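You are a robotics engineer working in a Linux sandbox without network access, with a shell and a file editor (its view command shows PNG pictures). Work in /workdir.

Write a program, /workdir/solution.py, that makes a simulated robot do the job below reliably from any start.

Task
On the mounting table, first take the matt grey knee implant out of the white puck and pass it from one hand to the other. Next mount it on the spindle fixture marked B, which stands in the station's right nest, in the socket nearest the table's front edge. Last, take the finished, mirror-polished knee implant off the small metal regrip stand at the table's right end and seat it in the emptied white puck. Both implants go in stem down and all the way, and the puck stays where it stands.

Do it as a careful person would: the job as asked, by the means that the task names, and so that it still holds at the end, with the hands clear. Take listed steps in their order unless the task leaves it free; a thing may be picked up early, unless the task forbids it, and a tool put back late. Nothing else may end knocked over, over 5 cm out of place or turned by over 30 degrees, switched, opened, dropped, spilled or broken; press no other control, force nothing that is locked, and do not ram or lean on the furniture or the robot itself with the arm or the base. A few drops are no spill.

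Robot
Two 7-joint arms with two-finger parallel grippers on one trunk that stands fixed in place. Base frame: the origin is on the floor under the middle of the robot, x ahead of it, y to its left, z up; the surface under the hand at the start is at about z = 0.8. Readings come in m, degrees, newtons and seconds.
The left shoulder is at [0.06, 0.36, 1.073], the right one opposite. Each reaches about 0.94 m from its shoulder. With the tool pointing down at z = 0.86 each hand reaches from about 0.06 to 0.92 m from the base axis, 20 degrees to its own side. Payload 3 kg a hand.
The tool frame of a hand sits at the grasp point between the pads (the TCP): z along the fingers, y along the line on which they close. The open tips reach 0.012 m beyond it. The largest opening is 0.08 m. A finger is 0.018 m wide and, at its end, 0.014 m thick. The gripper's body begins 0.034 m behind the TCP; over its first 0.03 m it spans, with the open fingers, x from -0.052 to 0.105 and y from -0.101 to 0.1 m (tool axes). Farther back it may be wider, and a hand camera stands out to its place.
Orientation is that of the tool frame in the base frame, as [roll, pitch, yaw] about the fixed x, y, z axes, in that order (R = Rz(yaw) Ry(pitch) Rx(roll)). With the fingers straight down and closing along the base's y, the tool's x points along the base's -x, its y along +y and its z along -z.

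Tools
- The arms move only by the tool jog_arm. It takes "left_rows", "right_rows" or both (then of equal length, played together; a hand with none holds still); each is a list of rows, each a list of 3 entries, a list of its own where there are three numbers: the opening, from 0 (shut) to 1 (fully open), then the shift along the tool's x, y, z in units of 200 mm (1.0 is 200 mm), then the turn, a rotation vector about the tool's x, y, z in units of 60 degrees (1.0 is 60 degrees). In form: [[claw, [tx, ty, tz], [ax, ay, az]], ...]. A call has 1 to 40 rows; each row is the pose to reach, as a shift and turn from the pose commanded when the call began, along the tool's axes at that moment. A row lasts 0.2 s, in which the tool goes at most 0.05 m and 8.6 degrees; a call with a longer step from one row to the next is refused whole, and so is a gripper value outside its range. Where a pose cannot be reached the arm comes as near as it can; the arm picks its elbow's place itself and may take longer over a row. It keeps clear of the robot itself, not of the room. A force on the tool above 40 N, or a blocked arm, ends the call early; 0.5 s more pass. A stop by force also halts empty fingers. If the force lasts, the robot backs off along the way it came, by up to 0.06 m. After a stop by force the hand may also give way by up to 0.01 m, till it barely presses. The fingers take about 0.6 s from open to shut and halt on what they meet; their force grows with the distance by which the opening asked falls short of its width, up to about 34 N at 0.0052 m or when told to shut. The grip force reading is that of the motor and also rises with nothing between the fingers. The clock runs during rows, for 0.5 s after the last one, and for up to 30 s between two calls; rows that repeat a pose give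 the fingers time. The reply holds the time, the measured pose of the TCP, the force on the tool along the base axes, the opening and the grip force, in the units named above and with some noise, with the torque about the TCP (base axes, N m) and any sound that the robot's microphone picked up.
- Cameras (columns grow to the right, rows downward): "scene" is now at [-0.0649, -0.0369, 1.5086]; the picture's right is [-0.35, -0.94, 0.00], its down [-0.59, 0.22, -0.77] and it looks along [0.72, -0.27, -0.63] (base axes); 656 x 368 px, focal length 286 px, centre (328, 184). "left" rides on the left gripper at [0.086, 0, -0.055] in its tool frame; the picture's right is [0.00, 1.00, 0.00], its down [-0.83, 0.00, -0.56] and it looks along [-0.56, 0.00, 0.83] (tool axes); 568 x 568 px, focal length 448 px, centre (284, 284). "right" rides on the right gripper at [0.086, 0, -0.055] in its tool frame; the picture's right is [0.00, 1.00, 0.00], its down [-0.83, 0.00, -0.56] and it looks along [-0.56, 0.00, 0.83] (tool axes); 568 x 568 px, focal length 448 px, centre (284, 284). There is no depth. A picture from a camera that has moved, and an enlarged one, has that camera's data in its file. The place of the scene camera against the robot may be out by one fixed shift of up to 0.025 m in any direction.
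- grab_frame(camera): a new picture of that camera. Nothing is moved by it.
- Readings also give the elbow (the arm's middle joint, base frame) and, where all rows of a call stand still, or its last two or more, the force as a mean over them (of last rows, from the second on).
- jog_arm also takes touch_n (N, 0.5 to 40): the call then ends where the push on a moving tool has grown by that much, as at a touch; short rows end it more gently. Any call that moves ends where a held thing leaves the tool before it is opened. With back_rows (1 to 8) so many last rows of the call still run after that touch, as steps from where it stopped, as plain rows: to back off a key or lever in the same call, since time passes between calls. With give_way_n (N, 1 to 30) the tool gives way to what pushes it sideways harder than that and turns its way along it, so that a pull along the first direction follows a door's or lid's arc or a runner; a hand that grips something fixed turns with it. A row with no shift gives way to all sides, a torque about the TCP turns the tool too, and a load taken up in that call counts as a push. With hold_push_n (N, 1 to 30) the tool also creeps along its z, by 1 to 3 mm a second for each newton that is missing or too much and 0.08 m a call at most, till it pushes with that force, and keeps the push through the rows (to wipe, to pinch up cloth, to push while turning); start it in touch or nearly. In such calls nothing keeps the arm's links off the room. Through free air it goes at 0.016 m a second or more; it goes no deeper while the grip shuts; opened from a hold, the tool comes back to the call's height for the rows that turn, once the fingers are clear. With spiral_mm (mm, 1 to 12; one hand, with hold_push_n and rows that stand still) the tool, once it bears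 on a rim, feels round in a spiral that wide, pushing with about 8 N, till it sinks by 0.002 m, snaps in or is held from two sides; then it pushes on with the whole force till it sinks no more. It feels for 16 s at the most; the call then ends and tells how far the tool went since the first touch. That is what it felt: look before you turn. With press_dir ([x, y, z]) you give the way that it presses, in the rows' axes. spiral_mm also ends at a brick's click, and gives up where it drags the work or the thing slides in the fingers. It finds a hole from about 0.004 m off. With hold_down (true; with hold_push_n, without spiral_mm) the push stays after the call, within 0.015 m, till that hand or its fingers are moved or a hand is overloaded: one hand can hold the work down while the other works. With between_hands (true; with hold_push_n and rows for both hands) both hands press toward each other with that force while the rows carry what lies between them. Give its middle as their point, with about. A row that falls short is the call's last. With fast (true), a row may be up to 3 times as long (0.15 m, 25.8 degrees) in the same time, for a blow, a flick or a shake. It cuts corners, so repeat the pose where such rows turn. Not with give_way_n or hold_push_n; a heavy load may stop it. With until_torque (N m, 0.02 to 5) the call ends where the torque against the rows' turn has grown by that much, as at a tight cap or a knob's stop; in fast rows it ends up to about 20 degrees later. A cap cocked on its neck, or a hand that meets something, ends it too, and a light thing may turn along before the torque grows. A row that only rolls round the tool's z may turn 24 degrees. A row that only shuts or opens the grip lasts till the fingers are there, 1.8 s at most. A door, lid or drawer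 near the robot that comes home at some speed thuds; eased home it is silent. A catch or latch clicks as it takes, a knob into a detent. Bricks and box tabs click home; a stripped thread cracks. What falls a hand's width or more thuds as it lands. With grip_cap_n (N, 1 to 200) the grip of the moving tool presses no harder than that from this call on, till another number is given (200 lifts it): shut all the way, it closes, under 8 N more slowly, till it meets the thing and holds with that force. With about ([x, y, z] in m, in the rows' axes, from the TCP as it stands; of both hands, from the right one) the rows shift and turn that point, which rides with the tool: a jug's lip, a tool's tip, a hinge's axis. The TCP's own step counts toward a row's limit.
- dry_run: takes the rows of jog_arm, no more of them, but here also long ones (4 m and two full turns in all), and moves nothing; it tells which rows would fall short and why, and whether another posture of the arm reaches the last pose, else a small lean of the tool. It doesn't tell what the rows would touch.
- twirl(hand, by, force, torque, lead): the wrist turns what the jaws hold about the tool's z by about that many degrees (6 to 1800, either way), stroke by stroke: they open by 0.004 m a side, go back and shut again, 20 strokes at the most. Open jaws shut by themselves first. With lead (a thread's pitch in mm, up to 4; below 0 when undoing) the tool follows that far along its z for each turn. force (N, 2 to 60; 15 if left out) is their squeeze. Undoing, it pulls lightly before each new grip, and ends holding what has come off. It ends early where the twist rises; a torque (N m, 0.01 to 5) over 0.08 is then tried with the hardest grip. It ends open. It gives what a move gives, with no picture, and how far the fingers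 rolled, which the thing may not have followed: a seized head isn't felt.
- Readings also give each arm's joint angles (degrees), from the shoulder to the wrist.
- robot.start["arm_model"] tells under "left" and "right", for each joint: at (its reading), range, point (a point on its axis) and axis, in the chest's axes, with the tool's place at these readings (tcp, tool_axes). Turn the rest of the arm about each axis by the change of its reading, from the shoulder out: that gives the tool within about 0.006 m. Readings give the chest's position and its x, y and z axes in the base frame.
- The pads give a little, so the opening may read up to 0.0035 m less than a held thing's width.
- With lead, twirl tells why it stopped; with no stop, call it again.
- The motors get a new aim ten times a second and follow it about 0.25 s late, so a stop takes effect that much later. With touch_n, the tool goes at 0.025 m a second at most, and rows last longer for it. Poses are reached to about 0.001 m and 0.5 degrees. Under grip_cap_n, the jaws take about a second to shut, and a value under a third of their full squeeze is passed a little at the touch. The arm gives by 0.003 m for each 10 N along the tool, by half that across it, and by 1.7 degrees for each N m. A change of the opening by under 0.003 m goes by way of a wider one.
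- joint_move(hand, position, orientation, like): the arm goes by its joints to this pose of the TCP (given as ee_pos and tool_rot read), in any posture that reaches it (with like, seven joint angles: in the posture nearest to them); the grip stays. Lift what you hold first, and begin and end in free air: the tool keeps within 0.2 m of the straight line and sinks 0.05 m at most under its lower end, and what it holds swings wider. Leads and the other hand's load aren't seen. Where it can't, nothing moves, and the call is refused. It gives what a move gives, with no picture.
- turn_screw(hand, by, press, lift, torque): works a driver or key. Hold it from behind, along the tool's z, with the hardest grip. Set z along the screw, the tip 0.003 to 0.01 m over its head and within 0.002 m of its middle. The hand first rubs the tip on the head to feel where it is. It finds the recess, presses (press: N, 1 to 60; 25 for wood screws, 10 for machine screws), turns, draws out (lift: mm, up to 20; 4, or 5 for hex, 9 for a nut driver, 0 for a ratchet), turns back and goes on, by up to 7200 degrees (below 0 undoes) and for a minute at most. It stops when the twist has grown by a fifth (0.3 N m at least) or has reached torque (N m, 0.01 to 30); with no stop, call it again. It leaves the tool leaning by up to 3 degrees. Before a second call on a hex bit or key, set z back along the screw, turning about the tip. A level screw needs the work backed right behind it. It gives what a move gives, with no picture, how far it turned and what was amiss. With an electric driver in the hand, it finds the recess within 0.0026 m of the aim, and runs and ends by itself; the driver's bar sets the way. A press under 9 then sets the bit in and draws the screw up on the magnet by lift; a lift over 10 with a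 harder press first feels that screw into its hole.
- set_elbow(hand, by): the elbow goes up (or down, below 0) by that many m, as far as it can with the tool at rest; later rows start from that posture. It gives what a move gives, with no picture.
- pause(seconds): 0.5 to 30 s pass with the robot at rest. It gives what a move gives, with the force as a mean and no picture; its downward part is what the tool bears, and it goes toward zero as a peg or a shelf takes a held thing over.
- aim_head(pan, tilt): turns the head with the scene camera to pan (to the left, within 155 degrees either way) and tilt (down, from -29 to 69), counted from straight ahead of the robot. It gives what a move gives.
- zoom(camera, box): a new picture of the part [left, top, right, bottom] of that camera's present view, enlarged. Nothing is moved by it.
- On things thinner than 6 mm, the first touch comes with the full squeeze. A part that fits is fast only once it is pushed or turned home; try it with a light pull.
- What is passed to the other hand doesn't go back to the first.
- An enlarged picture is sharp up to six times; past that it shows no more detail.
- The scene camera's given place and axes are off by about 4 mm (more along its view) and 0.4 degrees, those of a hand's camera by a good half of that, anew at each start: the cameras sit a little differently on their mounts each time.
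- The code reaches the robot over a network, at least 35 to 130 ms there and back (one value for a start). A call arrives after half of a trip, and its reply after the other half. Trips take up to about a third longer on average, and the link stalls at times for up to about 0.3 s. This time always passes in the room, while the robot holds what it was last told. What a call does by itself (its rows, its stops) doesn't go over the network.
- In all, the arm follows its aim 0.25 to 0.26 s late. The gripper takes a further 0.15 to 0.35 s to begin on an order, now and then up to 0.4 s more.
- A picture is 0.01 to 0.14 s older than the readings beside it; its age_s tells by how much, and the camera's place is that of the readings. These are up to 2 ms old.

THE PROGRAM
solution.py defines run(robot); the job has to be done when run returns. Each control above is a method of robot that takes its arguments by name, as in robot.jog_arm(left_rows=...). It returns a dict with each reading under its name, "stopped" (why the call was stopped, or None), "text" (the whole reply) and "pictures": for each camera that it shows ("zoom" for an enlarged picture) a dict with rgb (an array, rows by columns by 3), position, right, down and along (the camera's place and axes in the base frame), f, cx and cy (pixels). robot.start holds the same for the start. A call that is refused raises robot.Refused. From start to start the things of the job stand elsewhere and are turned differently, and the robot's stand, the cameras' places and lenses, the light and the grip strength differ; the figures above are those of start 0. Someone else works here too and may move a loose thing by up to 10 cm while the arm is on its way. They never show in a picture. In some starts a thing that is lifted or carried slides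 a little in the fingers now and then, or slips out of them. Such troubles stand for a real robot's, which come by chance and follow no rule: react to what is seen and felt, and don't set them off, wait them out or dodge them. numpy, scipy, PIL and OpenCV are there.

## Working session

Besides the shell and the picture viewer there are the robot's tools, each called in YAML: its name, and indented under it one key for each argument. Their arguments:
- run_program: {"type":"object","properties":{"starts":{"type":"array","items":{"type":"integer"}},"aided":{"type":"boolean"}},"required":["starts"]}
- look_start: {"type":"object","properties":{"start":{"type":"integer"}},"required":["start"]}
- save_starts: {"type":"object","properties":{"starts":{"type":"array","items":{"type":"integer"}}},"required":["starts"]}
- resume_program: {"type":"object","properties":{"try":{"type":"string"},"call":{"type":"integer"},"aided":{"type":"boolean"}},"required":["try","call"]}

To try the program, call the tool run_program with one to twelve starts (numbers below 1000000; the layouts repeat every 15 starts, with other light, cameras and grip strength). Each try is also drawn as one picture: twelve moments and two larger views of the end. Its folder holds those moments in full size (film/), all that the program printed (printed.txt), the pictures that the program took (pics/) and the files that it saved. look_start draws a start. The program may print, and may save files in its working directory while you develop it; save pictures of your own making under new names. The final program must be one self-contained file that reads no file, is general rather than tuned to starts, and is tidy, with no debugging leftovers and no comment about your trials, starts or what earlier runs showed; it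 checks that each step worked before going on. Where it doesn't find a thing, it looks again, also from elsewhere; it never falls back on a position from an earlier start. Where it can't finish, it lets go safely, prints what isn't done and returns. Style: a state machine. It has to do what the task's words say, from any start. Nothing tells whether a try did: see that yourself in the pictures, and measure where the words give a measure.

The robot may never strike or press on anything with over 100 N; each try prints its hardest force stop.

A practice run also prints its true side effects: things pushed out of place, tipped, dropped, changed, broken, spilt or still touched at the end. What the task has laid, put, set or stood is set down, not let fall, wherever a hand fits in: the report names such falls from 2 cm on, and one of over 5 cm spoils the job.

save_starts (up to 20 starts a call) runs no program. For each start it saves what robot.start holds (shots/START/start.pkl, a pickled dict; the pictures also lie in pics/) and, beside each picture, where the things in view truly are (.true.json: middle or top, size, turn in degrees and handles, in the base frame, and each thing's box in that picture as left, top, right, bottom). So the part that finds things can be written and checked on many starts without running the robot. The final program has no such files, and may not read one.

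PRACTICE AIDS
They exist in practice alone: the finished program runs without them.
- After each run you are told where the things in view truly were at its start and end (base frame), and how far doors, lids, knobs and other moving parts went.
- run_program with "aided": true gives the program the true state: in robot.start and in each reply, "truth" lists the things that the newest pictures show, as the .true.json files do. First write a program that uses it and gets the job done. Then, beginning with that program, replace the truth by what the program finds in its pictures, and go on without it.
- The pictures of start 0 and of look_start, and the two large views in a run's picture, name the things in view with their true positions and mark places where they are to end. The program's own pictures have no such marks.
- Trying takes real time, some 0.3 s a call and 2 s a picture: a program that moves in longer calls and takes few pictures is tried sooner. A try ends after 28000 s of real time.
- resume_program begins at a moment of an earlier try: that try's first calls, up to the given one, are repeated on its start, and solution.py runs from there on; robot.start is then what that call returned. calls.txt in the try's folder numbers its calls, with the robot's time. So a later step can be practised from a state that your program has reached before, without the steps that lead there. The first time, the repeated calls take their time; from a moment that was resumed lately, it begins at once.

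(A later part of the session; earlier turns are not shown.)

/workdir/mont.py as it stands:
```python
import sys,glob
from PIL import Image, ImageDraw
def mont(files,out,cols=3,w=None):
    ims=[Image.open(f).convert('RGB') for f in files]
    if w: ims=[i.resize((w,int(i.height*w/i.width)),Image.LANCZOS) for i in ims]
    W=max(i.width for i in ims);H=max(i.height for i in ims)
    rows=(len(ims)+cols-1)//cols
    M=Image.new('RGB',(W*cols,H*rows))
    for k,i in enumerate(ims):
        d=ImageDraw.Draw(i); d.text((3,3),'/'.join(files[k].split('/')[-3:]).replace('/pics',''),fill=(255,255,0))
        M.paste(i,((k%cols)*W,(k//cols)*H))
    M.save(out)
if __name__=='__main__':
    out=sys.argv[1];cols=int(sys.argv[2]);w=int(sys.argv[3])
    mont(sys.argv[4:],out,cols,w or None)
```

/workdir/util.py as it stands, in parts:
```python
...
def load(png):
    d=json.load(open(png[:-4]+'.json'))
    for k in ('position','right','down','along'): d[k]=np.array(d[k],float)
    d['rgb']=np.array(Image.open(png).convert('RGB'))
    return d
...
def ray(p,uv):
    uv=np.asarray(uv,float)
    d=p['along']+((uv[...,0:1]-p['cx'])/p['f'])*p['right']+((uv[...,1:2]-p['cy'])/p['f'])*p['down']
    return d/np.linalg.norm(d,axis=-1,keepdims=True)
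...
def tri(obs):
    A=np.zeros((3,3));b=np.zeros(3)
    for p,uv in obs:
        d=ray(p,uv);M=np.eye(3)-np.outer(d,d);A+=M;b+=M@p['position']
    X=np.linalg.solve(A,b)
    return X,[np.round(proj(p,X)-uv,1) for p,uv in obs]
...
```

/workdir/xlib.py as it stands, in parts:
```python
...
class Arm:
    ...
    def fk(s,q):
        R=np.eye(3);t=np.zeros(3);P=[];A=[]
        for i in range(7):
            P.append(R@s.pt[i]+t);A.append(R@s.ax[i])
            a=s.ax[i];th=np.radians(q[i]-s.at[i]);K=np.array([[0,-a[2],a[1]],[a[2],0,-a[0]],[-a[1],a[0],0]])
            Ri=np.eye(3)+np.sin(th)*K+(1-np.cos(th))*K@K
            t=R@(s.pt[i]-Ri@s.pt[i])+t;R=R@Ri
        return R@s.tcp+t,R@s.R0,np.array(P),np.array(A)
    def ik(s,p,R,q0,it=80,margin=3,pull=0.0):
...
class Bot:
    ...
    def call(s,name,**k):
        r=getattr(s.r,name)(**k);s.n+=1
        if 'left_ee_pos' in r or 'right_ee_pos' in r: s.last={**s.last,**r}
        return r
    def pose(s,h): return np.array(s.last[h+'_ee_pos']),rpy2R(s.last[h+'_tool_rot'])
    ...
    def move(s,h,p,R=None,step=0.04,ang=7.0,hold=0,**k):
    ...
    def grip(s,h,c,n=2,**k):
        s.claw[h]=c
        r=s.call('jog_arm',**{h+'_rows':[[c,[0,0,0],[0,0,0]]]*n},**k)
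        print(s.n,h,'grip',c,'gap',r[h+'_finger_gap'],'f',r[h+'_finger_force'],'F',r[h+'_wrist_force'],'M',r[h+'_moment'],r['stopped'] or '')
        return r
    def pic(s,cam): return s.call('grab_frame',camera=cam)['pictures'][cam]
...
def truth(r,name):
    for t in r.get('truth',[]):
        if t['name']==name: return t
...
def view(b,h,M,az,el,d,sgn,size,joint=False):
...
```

```bash
cd /workdir; python3 -c "
import json,glob,os,pickle
for i in sorted(int(x) for x in os.listdir('shots')):
    T={}
    for f in glob.glob(f'shots/{i}/pics/*.true.json'):
        for t in json.load(open(f))['things']: T[t['name']]=t
    g=lambda n:(T[n].get('centre',T[n].get('top')),T[n]['yaw']) if n in T else None
    s=pickle.load(open(f'shots/{i}/start.pkl','rb'))
    print(i,i%15,g('matt knee implant'),g('polished knee implant'),g('fixture B socket 1'),s['left_ee_pos'],s['right_ee_pos'],[s['pictures'][c]['f'] for c in ('scene','left','right')])
"
python3 -c "
from util import *
np.set_printoptions(precision=4,suppress=True)
L=lambda n:load('runs/006_start0/pics/'+n+'.png')
k=568/600
def o(n,u,v): return (L(n),np.array([u%600*k,v%600*k]))
print('sock1',tri([o('040_zoom',1502,282),o('044_zoom',301,883),o('047_zoom',901,880),o('051_zoom',1500,880)]))
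print('sock2',tri([o('040_zoom',1623,431),o('044_zoom',546,927),o('047_zoom',1019,938)]))
print('sock3',tri([o('040_zoom',1383,430),o('047_zoom',782,938)]))
print('B',tri([o('046_left',901,1742),o('050_left',1517,1757)]))
p=L('046_left')
for nm,u,v in [('headbot l',854,1645),('headbot r',949,1645),('headbot',900,1632),('headtop',900,1781),('shaft l',888,1600),('shaft r',916,1600)]:
    d=ray(p,np.array([u%600*k,v%600*k]));t=(0.9-p['position'][0])/d[0];print(nm,p['position']+t*d)
def o(n,u,v): return (L(n),np.array([u%568,v%568.]))
print('rodtip',tri([o('008_zoom',712,545),o('011_zoom',1438,515),o('015_zoom',444,1062),o('032_zoom',1200,1615)]))
print('rodbase',tri([o('011_zoom',1575,250),o('015_zoom',500,750),o('018_zoom',1070,680)]))
print('standsock',tri([o('011_zoom',1421,229),o('015_zoom',286,797),o('022_zoom',1422,797)]))
"

```

```text
0 0 ([0.53, -0.3, 0.859], -90.0) ([0.695, -0.65, 1.029], -30.0) ([0.845, -0.01, 1.03], -110.0) [0.4842, -0.0299, 1.2791] [0.44, -0.4424, 1.254] [285.9, 447.5, 447.5]
1 1 ([0.465, -0.3, 0.859], -90.0) ([0.645, -0.65, 1.029], -30.0) ([0.795, -0.01, 1.03], -110.0) [0.41, -0.0238, 1.3471] [0.4547, -0.4797, 1.3309] [255.4, 447.5, 447.5]
2 2 ([0.578, -0.3, 0.859], -90.0) ([0.645, -0.65, 1.029], -30.0) ([0.795, -0.01, 1.03], -110.0) [0.3329, -0.0449, 1.3515] [0.3905, -0.4206, 1.3178] [301.0, 447.5, 447.5]
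3 3 ([0.447, -0.3, 0.859], -90.0) ([0.645, -0.65, 1.029], -30.0) ([0.795, -0.01, 1.03], -110.0) [0.4043, -0.0713, 1.2621] [0.3979, -0.4106, 1.3122] [252.8, 447.5, 447.5]
4 4 ([0.452, -0.3, 0.859], -90.0) ([0.645, -0.65, 1.029], -30.0) ([0.795, -0.01, 1.03], -110.0) [0.4796, -0.0727, 1.2682] [0.4491, -0.5297, 1.3319] [270.0, 447.5, 447.5]
5 5 ([0.505, -0.3, 0.859], -90.0) ([0.695, -0.65, 1.029], -30.0) ([0.845, -0.01, 1.03], -110.0) [0.4093, -0.0336, 1.3275] [0.3736, -0.3637, 1.2977] [227.6, 447.5, 447.5]
6 6 ([0.552, -0.25, 0.859], -90.0) ([0.595, -0.6, 1.029], -30.0) ([0.745, 0.04, 1.03], -110.0) [0.4842, 0.0321, 1.2823] [0.3932, -0.3627, 1.3334] [282.8, 447.5, 447.5]
7 7 ([0.536, -0.25, 0.859], -90.0) ([0.695, -0.6, 1.029], -30.0) ([0.845, 0.04, 1.03], -110.0) [0.559, 0.0297, 1.2429] [0.3759, -0.4583, 1.2626] [262.3, 447.5, 447.5]
8 8 ([0.428, -0.35, 0.859], -90.0) ([0.595, -0.7, 1.029], -30.0) ([0.745, -0.06, 1.03], -110.0) [0.4105, -0.007, 1.3228] [0.4212, -0.484, 1.291] [245.5, 447.5, 447.5]
9 9 ([0.411, -0.3, 0.859], -90.0) ([0.578, -0.666, 1.029], 133.0) ([0.745, -0.01, 1.03], -110.0) [0.3306, -0.0592, 1.3451] [0.2634, -0.4076, 1.3121] [253.7, 447.5, 447.5]
10 10 ([0.593, -0.25, 0.859], -90.0) ([0.645, -0.6, 1.029], -30.0) ([0.795, 0.04, 1.03], -110.0) [0.5594, 0.0155, 1.2507] [0.3396, -0.3898, 1.3296] [244.6, 447.5, 447.5]
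11 11 ([0.454, -0.3, 0.859], -90.0) ([0.645, -0.65, 1.029], -30.0) ([0.795, -0.01, 1.03], -110.0) [0.4104, -0.012, 1.3269] [0.3041, -0.4643, 1.2765] [292.7, 447.5, 447.5]
12 12 ([0.422, -0.3, 0.859], -90.0) ([0.595, -0.65, 1.029], -30.0) ([0.745, -0.01, 1.03], -110.0) [0.403, -0.0783, 1.287] [0.384, -0.4294, 1.3443] [281.6, 447.5, 447.5]
13 13 ([0.56, -0.3, 0.859], -90.0) ([0.695, -0.65, 1.029], -30.0) ([0.845, -0.01, 1.03], -110.0) [0.5226, 0.0059, 1.2791] [0.4008, -0.4239, 1.2906] [231.6, 447.5, 447.5]
14 14 ([0.454, -0.3, 0.859], -90.0) ([0.595, -0.65, 1.029], -30.0) ([0.745, -0.01, 1.03], -110.0) [0.4849, -0.0145, 1.302] [0.4084, -0.5283, 1.2773] [224.8, 447.5, 447.5]
15 0 ([0.53, -0.3, 0.859], -90.0) ([0.695, -0.65, 1.029], -30.0) ([0.845, -0.01, 1.03], -110.0) [0.4087, -0.0397, 1.3369] [0.3263, -0.4289, 1.2486] [270.5, 447.5, 447.5]
16 1 ([0.465, -0.3, 0.859], -90.0) ([0.645, -0.65, 1.029], -30.0) ([0.795, -0.01, 1.03], -110.0) [0.4066, -0.0574, 1.3265] [0.3934, -0.4591, 1.3039] [224.2, 447.5, 447.5]
17 2 ([0.578, -0.3, 0.859], -90.0) ([0.645, -0.65, 1.029], -30.0) ([0.795, -0.01, 1.03], -110.0) [0.334, -0.0345, 1.3515] [0.3741, -0.5239, 1.2514] [276.4, 447.5, 447.5]
18 3 ([0.447, -0.3, 0.859], -90.0) ([0.645, -0.65, 1.029], -30.0) ([0.795, -0.01, 1.03], -110.0) [0.3333, -0.0416, 1.3515] [0.3192, -0.4867, 1.3287] [259.2, 447.5, 447.5]
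19 4 ([0.452, -0.3, 0.859], -90.0) ([0.645, -0.65, 1.029], -30.0) ([0.795, -0.01, 1.03], -110.0) [0.4087, -0.0385, 1.3233] [0.412, -0.4994, 1.3482] [277.7, 447.5, 447.5]
20 5 ([0.505, -0.3, 0.859], -90.0) ([0.695, -0.65, 1.029], -30.0) ([0.845, -0.01, 1.03], -110.0) [0.4054, -0.0641, 1.2907] [0.3772, -0.3904, 1.2823] [242.5, 447.5, 447.5]
21 6 ([0.552, -0.25, 0.859], -90.0) ([0.595, -0.6, 1.029], -30.0) ([0.745, 0.04, 1.03], -110.0) [0.4849, 0.0105, 1.2971] [0.4486, -0.3988, 1.3056] [244.7, 447.5, 447.5]
22 7 ([0.536, -0.25, 0.859], -90.0) ([0.695, -0.6, 1.029], -30.0) ([0.845, 0.04, 1.03], -110.0) [0.5582, 0.0448, 1.2668] [0.4007, -0.3828, 1.2923] [286.2, 447.5, 447.5]
23 8 ([0.428, -0.35, 0.859], -90.0) ([0.595, -0.7, 1.029], -30.0) ([0.745, -0.06, 1.03], -110.0) [0.4067, -0.0556, 1.3272] [0.3732, -0.499, 1.302] [246.9, 447.5, 447.5]
24 9 ([0.411, -0.3, 0.859], -90.0) ([0.578, -0.666, 1.029], 133.0) ([0.745, -0.01, 1.03], -110.0) [0.5599, -0.0051, 1.2493] [0.3797, -0.4438, 1.3472] [286.7, 447.5, 447.5]
25 10 ([0.593, -0.25, 0.859], -90.0) ([0.645, -0.6, 1.029], -30.0) ([0.795, 0.04, 1.03], -110.0) [0.4104, -0.0067, 1.3383] [0.4734, -0.4425, 1.2481] [282.6, 447.5, 447.5]
26 11 ([0.454, -0.3, 0.859], -90.0) ([0.645, -0.65, 1.029], -30.0) ([0.795, -0.01, 1.03], -110.0) [0.5487, -0.0053, 1.2567] [0.3721, -0.5282, 1.3253] [267.0, 447.5, 447.5]
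27 12 ([0.422, -0.3, 0.859], -90.0) ([0.595, -0.65, 1.029], -30.0) ([0.745, -0.01, 1.03], -110.0) [0.4841, -0.0311, 1.3006] [0.3691, -0.4446, 1.2559] [234.6, 447.5, 447.5]
28 13 ([0.56, -0.3, 0.859], -90.0) ([0.695, -0.65, 1.029], -30.0) ([0.845, -0.01, 1.03], -110.0) [0.4101, 0.0154, 1.3329] [0.3824, -0.3725, 1.2583] [283.5, 447.5, 447.5]
29 14 ([0.454, -0.3, 0.859], -90.0) ([0.595, -0.65, 1.029], -30.0) ([0.745, -0.01, 1.03], -110.0) [0.333, -0.0414, 1.3516] [0.4749, -0.5008, 1.279] [220.4, 447.5, 447.5]
39 9 ([0.411, -0.3, 0.859], -90.0) ([0.578, -0.666, 1.029], 133.0) ([0.745, -0.01, 1.03], -110.0) [0.4812, -0.0628, 1.2751] [0.3255, -0.4041, 1.2867] [303.0, 447.5, 447.5]
54 9 ([0.411, -0.3, 0.859], -90.0) ([0.578, -0.666, 1.029], 133.0) ([0.745, -0.01, 1.03], -110.0) [0.3298, -0.0634, 1.3234] [0.3529, -0.5282, 1.2785] [270.2, 447.5, 447.5]
1000 10 ([0.593, -0.25, 0.859], -90.0) ([0.645, -0.6, 1.029], -30.0) ([0.795, 0.04, 1.03], -110.0) [0.4106, -0.0067, 1.3513] [0.405, -0.4068, 1.3128] [303.0, 447.5, 447.5]
1009 4 ([0.452, -0.3, 0.859], -90.0) ([0.645, -0.65, 1.029], -30.0) ([0.795, -0.01, 1.03], -110.0) [0.481, -0.0637, 1.3009] [0.3653, -0.4002, 1.2929] [227.6, 447.5, 447.5]
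1014 9 ([0.411, -0.3, 0.859], -90.0) ([0.578, -0.666, 1.029], 133.0) ([0.745, -0.01, 1.03], -110.0) [0.3324, -0.0483, 1.3514] [0.3777, -0.4746, 1.2686] [241.8, 447.5, 447.5]
sock1 (array([ 0.8445, -0.0095,  1.0532]), [array([-0.4,  2.5]), array([-0.3, -1.9]), array([0.3, 0.1]), array([-0.9, -0.3])])
sock2 (array([0.9255, 0.0377, 1.0533]), [array([-0. ,  1.2]), array([-0.7, -1.2]), array([0.2, 0.2])])
sock3 (array([ 0.9241, -0.0565,  1.0536]), [array([-0.8,  0. ]), array([ 0.7, -0.1])])
B (array([ 0.8582, -0.0094,  1.2536]), [array([-0. , -0.1]), array([-0.1,  0.1])])
headbot l [ 0.9    -0.0514  1.1835]
headbot r [0.9    0.0338 1.1835]
headbot [ 0.9    -0.0101  1.1723]
headtop [ 0.9    -0.0102  1.2924]
shaft l [ 0.9    -0.0212  1.1439]
shaft r [0.9    0.0046 1.1439]
rodtip (array([ 0.7695, -0.6879,  1.0563]), [array([ 2.6, 11.2]), array([-2.7,  1.1]), array([ -5.5, -10.9]), array([0.1, 1.8])])
rodbase (array([ 0.7499, -0.6286,  0.9926]), [array([ 0.4, -0.3]), array([-0.6,  0.6]), array([ 0.5, -0.2])])
standsock (array([ 0.6955, -0.6501,  1.0131]), [array([-0.3,  1.7]), array([ 0.1, -1.8]), array([-0. ,  0.4])])
```

```bash
cd /workdir; cat > x1.py <<'EOF'
def run(robot):
    b=Bot(robot)
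    M=np.array([0.578,-0.666,1.03]); 
    b.move('left',[0.45,0.25,1.25])
    for az,el,d,sgn in [(180,80,0.25,-1),(180,50,0.26,-1),(133,30,0.26,-1),(90,35,0.26,-1),(43,35,0.26,-1),(223,35,0.26,-1)]:
        view(b,'right',M,az,el,d,sgn,0.2)
EOF
cat xlib.py x1.py > solution.py
```

```text
(no output)
```

run_program:
  starts: [9]
  aided: true

```text
start 9: the program ran to its end; ended at 22 s after 19 calls; force stops 0; side effects: none; picture: runs/008_start9/film.png
truly, at the start (base frame, m): matt knee implant middle [0.411, -0.3, 0.859], turned -90.0 degrees; fixture B socket 1 top [0.745, -0.01, 1.03], turned -110.0 degrees; polished knee implant middle [0.578, -0.666, 1.029], turned 133.0 degrees; white puck socket top [0.411, -0.3, 0.82], turned -90.0 degrees
truly, at the end (base frame, m): matt knee implant middle [0.411, -0.3, 0.859], turned -90.0 degrees; fixture B socket 1 top [0.745, -0.01, 1.03], turned -110.0 degrees; polished knee implant middle [0.578, -0.666, 1.029], turned 133.0 degrees; white puck socket top [0.411, -0.3, 0.82], turned -90.0 degrees; spindle fixture middle [0.8, 0.31, 1.19], turned -90.0 degrees; spindle fixture middle [0.8, -0.01, 1.19], turned -90.0 degrees
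1 left move [0.45 0.25 1.25] err [ 2.1  0.3 -0.8] ang 0 F [0.0, -0.3, 0.0] q [37.5, -28.2, -16.5, 119.4, -7.6, 87.8, 23.0] 
2 right move [ 0.5903 -0.666   1.1912] err [-1.9  2.1 -2.3] ang 0.4 F [0.5, 0.8, -0.3] q [-8.2, 29.9, -27.4, 60.5, -0.1, 112.5, -34.9] 
5 right move [ 0.5016 -0.666   1.1834] err [ 2.3 -1.1  2.5] ang 0.5 F [-0.6, 0.7, -0.3] q [-5.1, -8.1, -28.6, 110.9, -1.2, 71.6, -33.2] 
8 right move [ 0.4932 -0.5751  1.148 ] err [-0.9 -0.2  0.6] ang 0.2 F [0.8, 0.1, -0.7] q [-15.8, -25.9, -7.9, 140.9, -19.7, 42.3, 35.3] 
11 right move [ 0.578  -0.5525  1.1584] err [-0.5  0.5  0.8] ang 0.3 F [0.4, 0.1, 0.5] q [-19.9, -5.1, 5.5, 113.9, -21.6, 67.5, 83.5] 
14 right move [ 0.661  -0.5886  1.1584] err [ 1.8 -0.3  0.2] ang 0.2 F [-0.3, 1.1, 0.0] q [-2.8, 24.5, -16.6, 72.8, -11.4, 93.7, 118.5] 
17 right move [ 0.495  -0.7434  1.1584] err [-1.3  0.8 -1.1] ang 0.1 F [-0.3, 0.2, 0.8] q [-14.0, 3.2, -34.8, 103.9, 23.6, 75.4, -98.1]
```

```bash
cd /workdir; python3 mont.py tmp/a.png 3 568 runs/008_start9/pics/*_zoom.png
```

```text
(no output)
```

View /workdir/tmp/a.png

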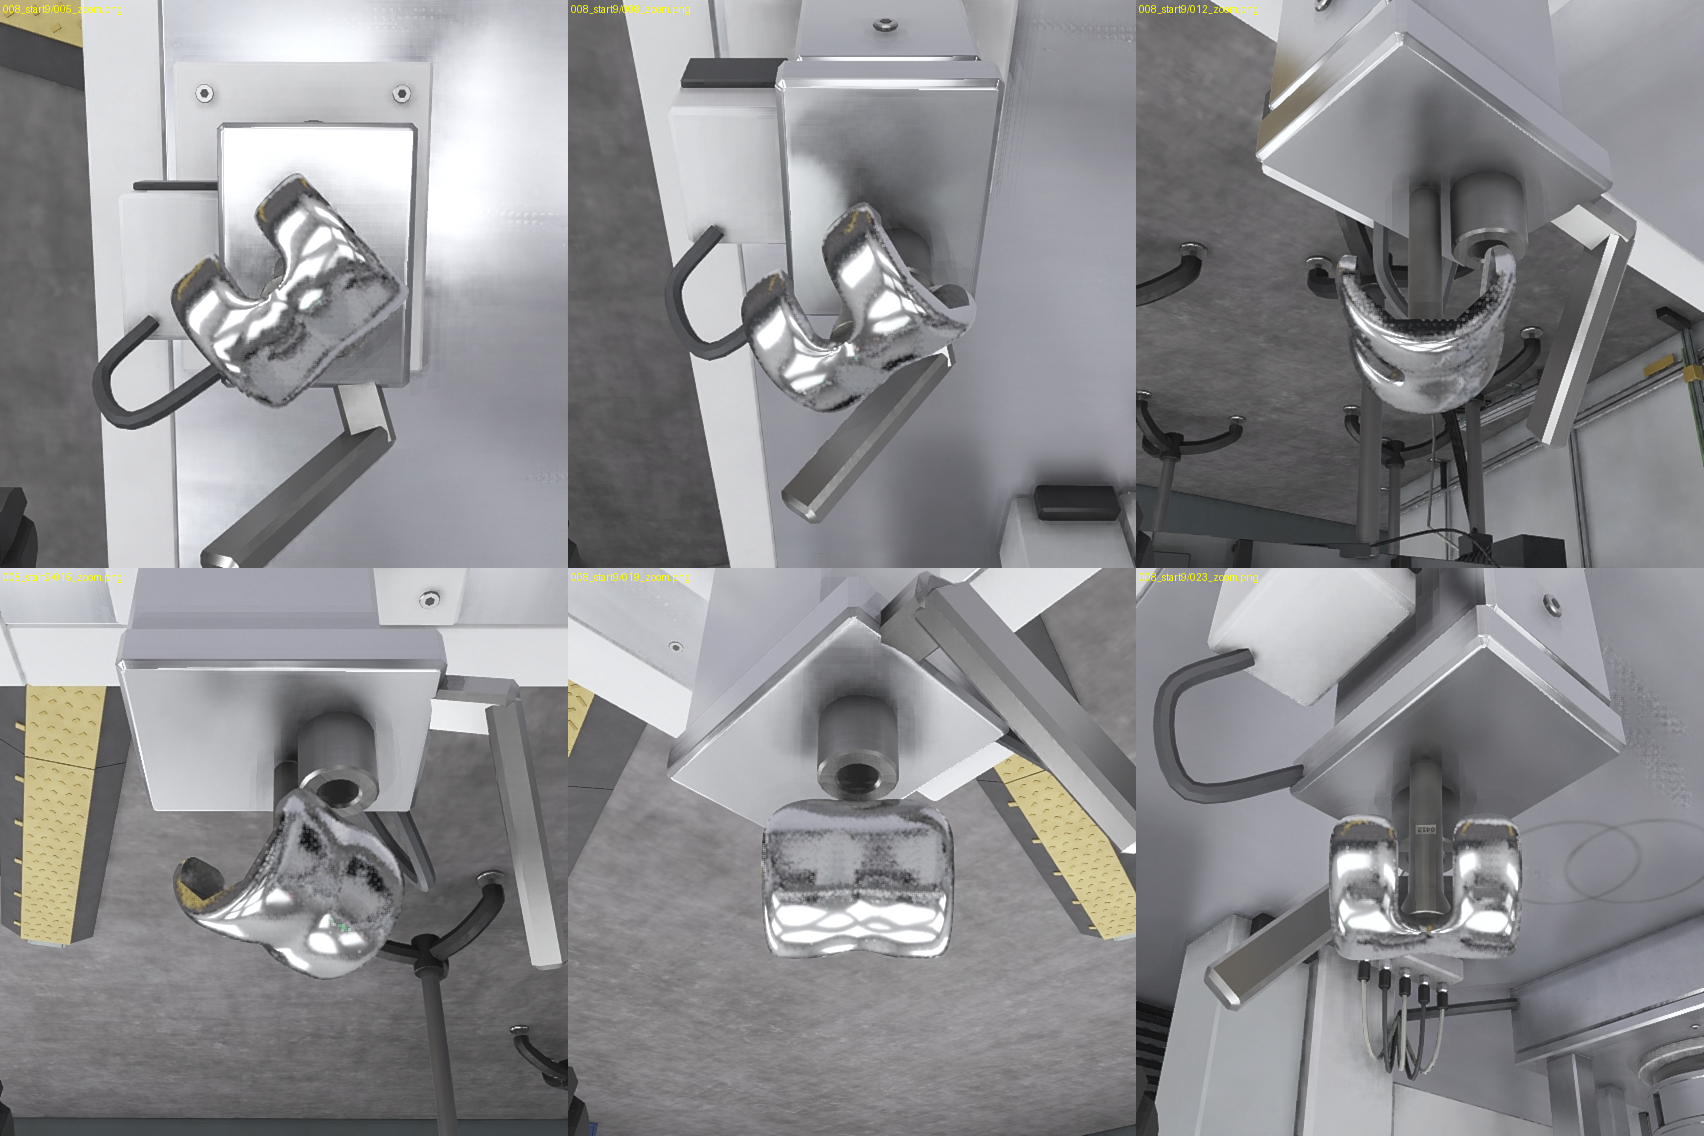

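```bash
cd /workdir; cat > kin_test.py <<'EOF'
from xlib import *
s=pickle.load(open('shots/0/start.pkl','rb'))
A={h:Arm(s,h) for h in('left','right')}
def tilted(az,tilt):
    # tool comes from azimuth az, tilt from vertical; camera on the outer (low) side
    o=np.array([np.cos(np.radians(az)),np.sin(np.radians(az)),0]);t=np.radians(tilt)
    z=-(o*np.sin(t)+np.array([0,0,1])*np.cos(t));x=o*np.cos(t)-np.array([0,0,1])*np.sin(t)
    return np.column_stack([x,np.cross(z,x),z])
def tr(h,p,R):
    a=A[h];q,e=a.ik(np.array(p),R,s[h+'_joint angles'],pull=8,it=120)
    m=np.min(np.minimum(q-a.rng[:,0],a.rng[:,1]-q))
    return f'{np.round(q)} e={e:.3f} m={m:.0f} elbow={np.round(a.fk(q)[2][3],2)}'
if __name__=='__main__':
  for p in [(0.41,-0.3,0.88),(0.59,-0.25,0.88),(0.35,-0.35,0.88)]:
    for az in (180,135,225,270):
        for t in (0,30,45): print('pick',p,az,t,tr('right',p,tilted(az,t)))
  for p in [(0.845,-0.01,1.104),(0.745,-0.06,1.104)]:
    for az in (180,160,140):
        for t in (50,60,75): print('fix',p,az,t,tr('left',p,tilted(az,t)))
  for p in [(0.45,0,1.0),(0.5,-0.1,1.0),(0.45,-0.1,1.1)]:
    for d in (0,-20,20):
      print('ho',p,d,tr('right',p,tilted(270+d,40)),'\n     ',tr('left',p,tilted(90+d,58)))
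EOF
python3 kin_test.py
```

```text
pick (0.41, -0.3, 0.88) 180 0 [  1. -10.  10. 164.   4.  26.   7.] e=0.000 m=10 elbow=[ 0.09 -0.35  1.4 ]
pick (0.41, -0.3, 0.88) 180 30 [ -4.  -5.  24. 171.  21. -24.  -0.] e=0.089 m=3 elbow=[ 0.11 -0.33  1.39]
pick (0.41, -0.3, 0.88) 180 45 [ 18.  11.   3. 171.  18. -30.   4.] e=0.103 m=3 elbow=[ 0.19 -0.31  1.37]
pick (0.41, -0.3, 0.88) 135 0 [-13. -11.  26. 164.  11.  26.  47.] e=0.000 m=10 elbow=[ 0.08 -0.33  1.4 ]
pick (0.41, -0.3, 0.88) 135 30 [-51. -32.  87. 171.  25.   6.  57.] e=0.005 m=3 elbow=[ 0.02 -0.18  1.34]
pick (0.41, -0.3, 0.88) 135 45 [-53. -50. 107. 170.  46.   4.  56.] e=0.000 m=4 elbow=[-0.03 -0.11  1.26]
pick (0.41, -0.3, 0.88) 225 0 [ 11. -10.  -2. 164.  -1.  25. -35.] e=0.000 m=10 elbow=[ 0.09 -0.36  1.4 ]
pick (0.41, -0.3, 0.88) 225 30 [ 81. -29. -71. 171.  58. -11. -98.] e=0.000 m=3 elbow=[ 0.12 -0.5   1.36]
pick (0.41, -0.3, 0.88) 225 45 [  83.  -63.  -88.  171.   49.  -30. -114.] e=0.032 m=3 elbow=[ 0.11 -0.65  1.22]
pick (0.41, -0.3, 0.88) 270 0 [ 22. -10. -14. 164.  -5.  26. -76.] e=0.000 m=10 elbow=[ 0.09 -0.37  1.4 ]
pick (0.41, -0.3, 0.88) 270 30 [  51.  -12.  -51.  162.   42.   32. -126.] e=0.000 m=12 elbow=[ 0.1  -0.41  1.39]
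pick (0.41, -0.3, 0.88) 270 45 [  71.  -14.  -79.  159.   50.   42. -140.] e=0.000 m=15 elbow=[ 0.12 -0.45  1.38]
pick (0.59, -0.25, 0.88) 180 0 [  3.  16.   8. 129.  -4.  35.  15.] e=0.000 m=45 elbow=[ 0.22 -0.34  1.35]
pick (0.59, -0.25, 0.88) 180 30 [ 45.  19. -40. 143. -42. -10.  54.] e=0.000 m=23 elbow=[ 0.21 -0.28  1.35]
pick (0.59, -0.25, 0.88) 180 45 [ 33.  24. -15. 149.  17. -30.   5.] e=0.034 m=3 elbow=[ 0.24 -0.27  1.33]
pick (0.59, -0.25, 0.88) 135 0 [  4.  16.   8. 129.  -4.  35.  59.] e=0.000 m=45 elbow=[ 0.22 -0.34  1.35]
pick (0.59, -0.25, 0.88) 135 30 [  3.  15.  11. 133. -64.  32. 114.] e=0.000 m=5 elbow=[ 0.22 -0.34  1.36]
pick (0.59, -0.25, 0.88) 135 45 [-86. -51. 112. 140.  12.   9.  71.] e=0.000 m=34 elbow=[ 0.12 -0.09  1.25]
pick (0.59, -0.25, 0.88) 225 0 [  9.  16.   3. 129.  -1.  35. -32.] e=0.000 m=45 elbow=[ 0.22 -0.33  1.35]
pick (0.59, -0.25, 0.88) 225 30 [  24.   14.   -9.  135.   78.   17. -103.] e=0.000 m=39 elbow=[ 0.21 -0.31  1.36]
pick (0.59, -0.25, 0.88) 225 45 [  50.   18.  -40.  136.  111.   34. -132.] e=0.000 m=38 elbow=[ 0.2  -0.27  1.35]
pick (0.59, -0.25, 0.88) 270 0 [ 15.  16.  -3. 129.   1.  35. -79.] e=0.000 m=45 elbow=[ 0.22 -0.32  1.35]
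pick (0.59, -0.25, 0.88) 270 30 [  23.   18.  -17.  128.   53.   46. -126.] e=0.000 m=46 elbow=[ 0.23 -0.32  1.35]
pick (0.59, -0.25, 0.88) 270 45 [  27.   22.  -27.  125.   69.   61. -139.] e=0.000 m=49 elbow=[ 0.24 -0.31  1.34]
pick (0.35, -0.35, 0.88) 180 0 [ -3. -22.   7. 171.   6.  26.  -2.] e=0.058 m=3 elbow=[ 0.02 -0.35  1.4 ]
pick (0.35, -0.35, 0.88) 180 30 [ -1. -96.  -5. 171.  -6.  49.   3.] e=0.403 m=3 elbow=[-0.26 -0.36  1.12]
pick (0.35, -0.35, 0.88) 180 45 [-161.  -96.    3.  171.  -22.  176. -201.] e=0.378 m=3 elbow=[ 0.37 -0.26  1.12]
pick (0.35, -0.35, 0.88) 135 0 [-21. -24.  32. 171.  27.  29.  30.] e=0.046 m=3 elbow=[ 0.01 -0.3   1.39]
pick (0.35, -0.35, 0.88) 135 30 [-38. -55.  96. 171.  83.  26.  19.] e=0.082 m=3 elbow=[-0.1  -0.13  1.25]
pick (0.35, -0.35, 0.88) 135 45 [ 78.  96. 161. 171. 161. -30. 116.] e=0.627 m=3 elbow=[ 0.1  -0.04  1.12]
pick (0.35, -0.35, 0.88) 225 0 [ 14. -23. -16. 171. -14.  27. -34.] e=0.056 m=3 elbow=[ 0.02 -0.39  1.39]
pick (0.35, -0.35, 0.88) 225 30 [ -2. -96.  24. 171.  54.  64. -69.] e=0.398 m=3 elbow=[-0.26 -0.32  1.11]
pick (0.35, -0.35, 0.88) 225 45 [ -50.  -38.   51.  171.  107.   59. -136.] e=0.122 m=3 elbow=[ 0.01 -0.2   1.35]
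pick (0.35, -0.35, 0.88) 270 0 [ 28. -25. -36. 171. -30.  29. -68.] e=0.043 m=3 elbow=[ 0.02 -0.44  1.39]
pick (0.35, -0.35, 0.88) 270 30 [  33.  -24.  -49.  171.   21.   33. -121.] e=0.017 m=3 elbow=[ 0.03 -0.46  1.38]
pick (0.35, -0.35, 0.88) 270 45 [  46.  -27.  -71.  168.   26.   41. -132.] e=0.000 m=6 elbow=[ 0.03 -0.5   1.37]
fix (0.845, -0.01, 1.104) 180 50 [ 36.  43. -15.  68. -27.  27.  49.] e=0.000 m=56 elbow=[0.29 0.21 1.25]
fix (0.845, -0.01, 1.104) 180 60 [ 44.  44. -28.  73. -37.  16.  64.] e=0.000 m=49 elbow=[0.28 0.2  1.25]
fix (0.845, -0.01, 1.104) 180 75 [ 56.  52. -52.  72. -62.   5. 104.] e=0.000 m=15 elbow=[0.27 0.16 1.23]
fix (0.845, -0.01, 1.104) 160 50 [ 26.  41.  -1.  74. -12.  16.  15.] e=0.000 m=49 elbow=[0.3  0.24 1.26]
fix (0.845, -0.01, 1.104) 160 60 [ 28.  42.  -7.  78. -22.   1.  27.] e=0.000 m=34 elbow=[0.3  0.24 1.25]
fix (0.845, -0.01, 1.104) 160 75 [ 45.  50. -35.  79. -17. -20.  41.] e=0.000 m=13 elbow=[0.3  0.19 1.22]
fix (0.845, -0.01, 1.104) 140 50 [ 15.  42.  14.  72.  14.  19. -30.] e=0.000 m=52 elbow=[0.32 0.27 1.25]
fix (0.845, -0.01, 1.104) 140 60 [  7.  44.  27.  77.  16.   5. -39.] e=0.000 m=38 elbow=[0.33 0.29 1.25]
fix (0.845, -0.01, 1.104) 140 75 [ -6.  56.  47.  80. -12. -14. -28.] e=0.000 m=19 elbow=[0.36 0.33 1.2 ]
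fix (0.745, -0.06, 1.104) 180 50 [ 49.  31. -20.  87. -40.  26.  66.] e=0.000 m=53 elbow=[0.23 0.21 1.31]
fix (0.745, -0.06, 1.104) 180 60 [ 57.  32. -32.  89. -56.  19.  85.] e=0.000 m=34 elbow=[0.22 0.19 1.3 ]
fix (0.745, -0.06, 1.104) 180 75 [  24.   30.   14.   90. -109.   39.  116.] e=0.005 m=3 elbow=[0.26 0.25 1.31]
fix (0.745, -0.06, 1.104) 160 50 [ 37.  28.  -8.  93. -28.  11.  37.] e=0.000 m=44 elbow=[0.24 0.24 1.31]
fix (0.745, -0.06, 1.104) 160 60 [ 52.  32. -30.  95. -40.  -4.  56.] e=0.000 m=29 elbow=[0.23 0.21 1.3 ]
fix (0.745, -0.06, 1.104) 160 75 [ -23.   59.   75.   94. -142.   41.   95.] e=0.000 m=22 elbow=[0.35 0.4  1.22]
fix (0.745, -0.06, 1.104) 140 50 [ 20.  29.  14.  95.  10.   8. -20.] e=0.000 m=41 elbow=[0.26 0.26 1.31]
fix (0.745, -0.06, 1.104) 140 60 [ 10.  32.  26.  99.   5.  -7. -20.] e=0.000 m=26 elbow=[0.28 0.28 1.3 ]
fix (0.745, -0.06, 1.104) 140 75 [ 10.  38.  23.  99. -15. -28.  -4.] e=0.000 m=5 elbow=[0.3  0.28 1.28]
ho (0.45, 0, 1.0) 0 [  54.   -3.  -15.  140.   64.   33. -104.] e=0.000 m=34 elbow=[ 0.11 -0.32  1.39] 
      [  73.   -3.  -39.  141.   90.   43. -129.] e=0.000 m=33 elbow=[0.12 0.33 1.39]
ho (0.45, 0, 1.0) -20 [ 60.  -4. -14. 143.  74.  15. -93.] e=0.000 m=31 elbow=[ 0.11 -0.32  1.39] 
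      [  56.    5.  -28.  133.   73.   64. -131.] e=0.000 m=41 elbow=[0.15 0.3  1.38]
ho (0.45, 0, 1.0) 20 [  49.    1.  -15.  133.   55.   50. -114.] e=0.000 m=41 elbow=[ 0.13 -0.31  1.39] 
      [130. -46. -89. 155.  15. -22. -66.] e=0.000 m=11 elbow=[0.27 0.48 1.29]
ho (0.5, -0.1, 1.0) 0 [  47.   -5.  -24.  140.   57.   42. -110.] e=0.000 m=34 elbow=[ 0.12 -0.35  1.39] 
      [  45.   13.   -5.  122.   92.   41. -123.] e=0.000 m=52 elbow=[0.17 0.26 1.36]
ho (0.5, -0.1, 1.0) -20 [ 54.  -8. -24. 145.  66.  24. -99.] e=0.000 m=29 elbow=[ 0.11 -0.35  1.4 ] 
      [  39.   18.   -5.  115.   74.   60. -124.] e=0.000 m=59 elbow=[0.2  0.25 1.35]
ho (0.5, -0.1, 1.0) 20 [  41.    1.  -22.  132.   49.   59. -121.] e=0.000 m=42 elbow=[ 0.14 -0.33  1.39] 
      [  50.   11.   -4.  123.  116.   23. -130.] e=0.000 m=48 elbow=[0.16 0.25 1.37]
ho (0.45, -0.1, 1.1) 0 [ 42. -23. -17. 144.  42.  47. -91.] e=0.000 m=30 elbow=[ 0.04 -0.41  1.39] 
      [  62.   -3.  -18.  128.   82.   37. -109.] e=0.000 m=46 elbow=[0.11 0.31 1.39]
ho (0.45, -0.1, 1.1) -20 [ 40. -27. -10. 151.  43.  30. -72.] e=0.000 m=23 elbow=[ 0.02 -0.42  1.39] 
      [  51.    3.  -13.  121.   70.   60. -113.] e=0.000 m=53 elbow=[0.14 0.3  1.38]
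ho (0.45, -0.1, 1.1) 20 [  42.  -16.  -20.  136.   39.   64. -107.] e=0.000 m=38 elbow=[ 0.07 -0.39  1.4 ] 
      [  81.   -3.  -28.  129.  100.   13. -110.] e=0.000 m=45 elbow=[0.11 0.31 1.39]
```

```bash
cd /workdir; cat >> xlib.py <<'EOF'
def tilted(az,tilt):
    o=np.array([np.cos(np.radians(az)),np.sin(np.radians(az)),0]);t=np.radians(tilt)
    z=-(o*np.sin(t)+np.array([0,0,1])*np.cos(t));x=o*np.cos(t)-np.array([0,0,1])*np.sin(t)
    return np.column_stack([x,np.cross(z,x),z])
def fine(b,h,p,R,n=2,**k):
    b.move(h,p,R,hold=2,**k)
    for i in range(n):
        pp,RR=b.pose(h)
        if np.linalg.norm(pp-p)<0.0004: break
        b.move(h,p,R,hold=2)
EOF
cat > x1.py <<'EOF'
def run(robot):
    b=Bot(robot)
    M=np.array([0.53,-0.3,0.82]); D=tilted(180,0)
    b.move('left',[0.45,0.2,1.25])
    fine(b,'right',M+[0,0,0.13],D)
    for y,z in [(0,0.086),(0,0.080),(0,0.07),(0,0.062),(-0.02,0.062),(-0.03,0.062),(0.02,0.062),(0.03,0.062),(0.03,0.08),(-0.03,0.08),(0,0.068)]:
        fine(b,'right',M+[y,0,z],D,step=0.02)
        r=b.grip('right',0.0,1)
        r=b.call('pause',seconds=0.5);print('   ',y,z,r['right_finger_gap'],r['right_finger_force'],r['right_wrist_force'],truth(r,'matt knee implant'))
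        if (y,z)!=(0,0.068): b.grip('right',1.0,1)
    b.pic('right')
    for z in (0.073,0.08,0.09,0.1,0.12):
        b.move('right',M+[0,0,z],D,step=0.005)
    r=b.call('pause',seconds=2);print(r['text'])
    b.move('right',[0.5,-0.15,1.1],D,hold=3)
    b.pic('right')
    T=np.array([0.5,-0.15,1.1])
    view(b,'left',T+[0,0,-0.03],90,0,0.3,-1,0.12)
    r=b.call('pause',seconds=2);print(r['text'],r['truth'])
EOF
cat xlib.py x1.py > solution.py
```

```text
(no output)
```

run_program:
  starts: [0]
  aided: true

```text
start 0: the program ran to its end; ended at 114 s after 81 calls; force stops 1, the hardest at 41 N; side effects: none; picture: runs/009_start0/film.png
truly, at the start (base frame, m): matt knee implant middle [0.53, -0.3, 0.859], turned -90.0 degrees; fixture B socket 1 top [0.845, -0.01, 1.03], turned -110.0 degrees; polished knee implant middle [0.695, -0.65, 1.029], turned -30.0 degrees; white puck socket top [0.53, -0.3, 0.82], turned -90.0 degrees; spindle fixture middle [0.9, -0.01, 1.19], turned -90.0 degrees
truly, at the end (base frame, m): fixture B socket 1 top [0.845, -0.01, 1.03], turned -110.0 degrees; polished knee implant middle [0.695, -0.65, 1.029], turned -30.0 degrees; white puck socket top [0.537, -0.298, 0.82], turned -73.0 degrees; carrier puck middle [0.537, -0.298, 0.823], turned -73.0 degrees; catch tray middle [0.695, -0.02, 0.807], turned -90.0 degrees; spindle fixture middle [0.9, -0.01, 1.19], turned -90.0 degrees; right turning nest middle [0.9, -0.01, 0.959], turned to -0.0 degrees (shut 0.0, open 360.0); catch tray middle [0.695, 0.3, 0.807], turned -90.0 degrees
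truly, parts that move: right table drawer slides from 0 (shut) to 380 (open) mm: 0 at the start, 0 to 0 on the way, 0 at the end; right turning nest turns from 0 (shut) to 360 (open) degrees: -0 at the start, -0 to -0 on the way, -0 at the end
0001, 1.0729]
chest axes: [[1.0, 0.0, 0.0], [0.0, 1.0, 0.0], [0.0, 0.0, 1.0]]
head pan, tilt: [-20.5, 39.4]
heard: thud
stops so far: 1, the hardest at 41 N
76 right move [ 0.5  -0.15  1.1 ] err [-2.1 -1.  -1.4] ang 0.1 F [-0.9, -0.1, 0.1] q [9.0, -12.4, 15.6, 127.8, 3.6, 64.1, 22.6] 
78 left move [0.5    0.0567 1.1101] err [ 0.9 -0.7 -0.2] ang 0.2 F [0.1, -0.1, 0.4] q [87.4, -22.7, -58.9, 136.8, 51.3, 38.5, -100.9] 
clock: 114.2
left_ee_pos: [0.5008, 0.056, 1.1099]
left_tool_rot: [179.8, 55.9, 89.9]
left_wrist_force: [-0.8, 0.3, 0.2]
left_mean force: [0.0, 0.05, -0.16]
left_moment: [-0.04, 0.01, -0.02]
left_finger_gap: 0.08
left_finger_force: 0.0
left_joint angles: [87.4, -22.7, -58.8, 136.8, 51.2, 38.5, -100.8]
left_elbow: [0.1263, 0.4484, 1.3801]
right_ee_pos: [0.4979, -0.1511, 1.0985]
right_tool_rot: [-180.0, 0.1, -179.9]
right_wrist_force: [0.3, 0.3, 0.6]
right_mean force: [-0.09, 0.09, 0.1]
right_moment: [0.0, 0.03, 0.0]
right_finger_gap: 0.0
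right_finger_force: 26.3
right_joint angles: [9.0, -12.4, 15.6, 127.9, 3.6, 64.1, 22.6]
right_elbow: [0.0665, -0.3384, 1.4009]
chest position: [0.0001, -0.0001, 1.0729]
chest axes: [[1.0, 0.0, 0.0], [0.0, 1.0, 0.0], [0.0, 0.0, 1.0]]
head pan, tilt: [-20.5, 39.4]
stops so far: 1, the hardest at 41 N [{'name': 'matt knee implant', 'centre': [0.15, -0.143, 0.084], 'size': [0.06, 0.057, 0.078], 'yaw': 31.0, 'tilt': 160, 'foot_top_z': [0.038, 0.13]}, {'name': 'fixture B socket 1', 'top': [0.845, -0.01, 1.03], 'size': [0.014, 0.014], 'yaw': -110.0}, {'name': 'polished knee implant', 'centre': [0.695, -0.65, 1.029], 'size': [0.06, 0.057, 0.078], 'yaw': -30.0, 'tilt': 0, 'foot_top_z': [0.99, 1.068]}, {'name': 'white puck socket', 'top': [0.537, -0.298, 0.82], 'size': [0.014, 0.014], 'yaw': -73.0}, {'name': 'carrier puck', 'centre': [0.537, -0.298, 0.823], 'size': [0.092, 0.092, 0.046], 'yaw': -73.0, 'tilt': 0, 'foot_top_z': [0.8, 0.846]}, {'name': 'catch tray', 'centre': [0.695, -0.02, 0.807], 'size': [0.125, 0.1, 0.014], 'yaw': -90.0, 'tilt': 0, 'foot_top_z': [0.8, 0.814]}, {'name': 'spindle fixture', 'centre': [0.9, -0.01, 1.19], 'size': [0.136, 0.136, 0.42], 'yaw': -90.0, 'tilt': 0, 'foot_top_z': [0.98, 1.4]}, {'name': 'right turning nest', 'centre': [0.9, -0.01, 0.959], 'moves': 'turns', 'axis': [0.0, 0.0, 1.0], 'pivot': [0.9, -0.01, 0.98], 'now': -0.0, 'shut_open': [0.0, 360.0]}, {'name': 'catch tray', 'centre': [0.695, 0.3, 0.807], 'size': [0.125, 0.1, 0.014], 'yaw': -90.0, 'tilt': 0, 'foot_top_z': [0.8, 0.814]}]
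```

```bash
cd /workdir; head -90 runs/009_start0/printed.txt | cut -c1-230 | grep -v "^[0-9]* right move.*\] $"
```

```text
1 left move [0.45 0.2  1.25] err [-1.9 -0.8  1.1] ang 0 F [0.2, -1.0, -0.3] q [29.4, -24.7, -5.5, 117.4, -2.1, 87.1, 24.5] 
8 right grip 0.0 gap 0.0 f 26.6 F [-0.1, -1.8, 6.9] M [-0.01, -0.03, -0.02] 
    0 0.086 0.0 26.4 [1.1, -0.9, 7.9] {'name': 'matt knee implant', 'centre': [0.532, -0.279, 0.859], 'size': [0.06, 0.057, 0.078], 'yaw': -90.0, 'tilt': 0, 'foot_top_z': [0.82, 0.898]}
10 right grip 1.0 gap 0.0797 f 0.1 F [-0.1, -0.3, 0.1] M [-0.02, 0.02, 0.01] 
12 right move [ 0.53 -0.3   0.9 ] err [3.5 4.2 7.9] ang 2.3 F [-0.1, 1.0, 2.7] q [0.4, 3.4, 6.9, 142.2, 3.0, 33.5, 4.4] stopped in row 3 (right hand): the force on the tool passed its limit at 41 N (the readings are from after the
14 right grip 0.0 gap 0.0 f 23.9 F [1.0, 1.5, 23.2] M [0.33, 0.1, 0.03] 
    0 0.08 0.0 24.0 [-0.1, 1.3, 23.3] {'name': 'matt knee implant', 'centre': [0.53, -0.288, 0.859], 'size': [0.06, 0.057, 0.078], 'yaw': -87.0, 'tilt': 3, 'foot_top_z': [0.818, 0.901]}
16 right grip 1.0 gap 0.0797 f 0.1 F [0.2, -0.7, 0.5] M [0.0, 0.03, -0.01] 
20 right grip 0.0 gap 0.0612 f 34.5 F [-0.5, -0.3, 0.0] M [-0.03, 0.03, 0.02] 
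    0 0.07 0.0612 34.1 [-0.3, -0.5, 0.5] {'name': 'matt knee implant', 'centre': [0.527, -0.298, 0.859], 'size': [0.06, 0.057, 0.078], 'yaw': -86.0, 'tilt': 5, 'foot_top_z': [0.817, 0.902]}
22 right grip 1.0 gap 0.0798 f 0.1 F [0.0, -0.6, -0.5] M [-0.02, 0.0, 0.03] 
26 right grip 0.0 gap 0.0606 f 33.6 F [0.4, -0.6, 0.3] M [-0.12, 0.05, -0.01] 
    0 0.062 0.0606 34.2 [-0.6, -0.6, 0.5] {'name': 'matt knee implant', 'centre': [0.526, -0.299, 0.859], 'size': [0.06, 0.057, 0.078], 'yaw': -87.0, 'tilt': 5, 'foot_top_z': [0.817, 0.902]}
28 right grip 1.0 gap 0.0797 f 0.1 F [-0.6, -0.8, 0.3] M [0.02, -0.04, 0.0] 
32 right grip 0.0 gap 0.0602 f 34.2 F [0.7, -0.1, -0.1] M [-0.02, 0.01, -0.02] 
    -0.02 0.062 0.0602 34.1 [-0.5, 0.7, 1.0] {'name': 'matt knee implant', 'centre': [0.526, -0.297, 0.859], 'size': [0.06, 0.057, 0.078], 'yaw': -87.0, 'tilt': 5, 'foot_top_z': [0.817, 0.901]}
34 right grip 1.0 gap 0.08 f 0.1 F [-0.3, -0.4, -0.3] M [0.01, -0.01, 0.01] 
38 right grip 0.0 gap 0.06 f 34.1 F [1.0, 0.3, 0.0] M [0.01, 0.0, -0.01] 
    -0.03 0.062 0.06 34.3 [-0.1, -0.1, 0.1] {'name': 'matt knee implant', 'centre': [0.526, -0.298, 0.859], 'size': [0.06, 0.057, 0.078], 'yaw': -87.0, 'tilt': 5, 'foot_top_z': [0.817, 0.901]}
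40 right grip 1.0 gap 0.0796 f 0.1 F [-0.7, -0.3, -0.8] M [0.01, -0.03, -0.04] 
44 right grip 0.0 gap 0.0601 f 33.3 F [0.3, 0.2, 0.0] M [0.02, -0.05, -0.01] 
    0.02 0.062 0.0601 33.8 [-0.1, -0.1, 0.1] {'name': 'matt knee implant', 'centre': [0.525, -0.3, 0.859], 'size': [0.06, 0.057, 0.078], 'yaw': -89.0, 'tilt': 5, 'foot_top_z': [0.817, 0.901]}
46 right grip 1.0 gap 0.0803 f 0.1 F [0.5, -0.1, -0.5] M [0.01, 0.04, -0.01] 
50 right grip 0.0 gap 0.0002 f 25.1 F [-0.2, 0.2, 0.3] M [0.02, 0.03, 0.01] 
    0.03 0.062 0.0002 25.8 [-0.5, -0.1, -0.3] {'name': 'matt knee implant', 'centre': [0.518, -0.289, 0.859], 'size': [0.06, 0.057, 0.078], 'yaw': -75.0, 'tilt': 5, 'foot_top_z': [0.818, 0.901]}
52 right grip 1.0 gap 0.0797 f 0.2 F [0.0, 0.0, 0.2] M [0.03, -0.01, 0.0] 
55 right grip 0.0 gap 0.0002 f 26.5 F [0.7, -0.2, -0.2] M [0.05, 0.01, 0.01] 
    0.03 0.08 0.0002 26.5 [-0.8, 0.8, 0.3] {'name': 'matt knee implant', 'centre': [0.518, -0.289, 0.859], 'size': [0.06, 0.057, 0.078], 'yaw': -75.0, 'tilt': 5, 'foot_top_z': [0.818, 0.901]}
57 right grip 1.0 gap 0.08 f 0.2 F [-0.2, -0.1, 0.2] M [0.02, 0.02, 0.04] 
61 right grip 0.0 gap 0.0 f 26.8 F [-1.2, -0.8, 20.9] M [0.05, -0.28, 0.03] 
    -0.03 0.08 0.0 26.5 [-2.0, 0.1, 25.3] {'name': 'matt knee implant', 'centre': [0.507, -0.3, 0.859], 'size': [0.06, 0.057, 0.078], 'yaw': 0.0, 'tilt': 1, 'foot_top_z': [0.82, 0.898]}
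63 right grip 1.0 gap 0.0798 f 0.0 F [0.5, -0.7, 0.2] M [0.01, -0.01, 0.01] 
67 right grip 0.0 gap 0.0546 f 34.5 F [-0.4, 0.0, 0.1] M [-0.01, 0.02, 0.0] 
    0 0.068 0.0546 34.4 [0.1, -0.5, 0.0] {'name': 'matt knee implant', 'centre': [0.507, -0.3, 0.859], 'size': [0.06, 0.057, 0.078], 'yaw': -1.0, 'tilt': 0, 'foot_top_z': [0.82, 0.898]}
74 right move [ 0.53 -0.3   0.94] err [ 4.3  0.5 -5.7] ang 0.7 F [-0.9, 0.5, 0.0] q [0.8, 0.2, 6.5, 141.2, 0.2, 38.0, 7.3] stopped in row 1 (right hand): the held thing left the tool; the commanded pose is now the measured one
clock: 104.6
left_ee_pos: [0.4483, 0.1989, 1.2512]
left_tool_rot: [-180.0, 0.0, 180.0]
left_wrist_force: [0.7, -0.1, -0.1]
left_mean force: [-0.02, -0.11, -0.04]
left_moment: [0.01, 0.02, -0.04]
left_finger_gap: 0.08
left_finger_force: 0.0
left_joint angles: [29.4, -24.5, -5.3, 117.2, -2.2, 87.2, 24.6]
left_elbow: [0.0138, 0.3922, 1.3952]
right_ee_pos: [0.5343, -0.2995, 0.9344]
right_tool_rot: [179.8, 0.6, 179.7]
right_wrist_force: [0.0, 0.2, -0.6]
right_mean force: [-0.04, 0.19, -0.06]
right_moment: [0.0, 0.02, 0.03]
right_finger_gap: 0.0
right_finger_force: 26.4
```

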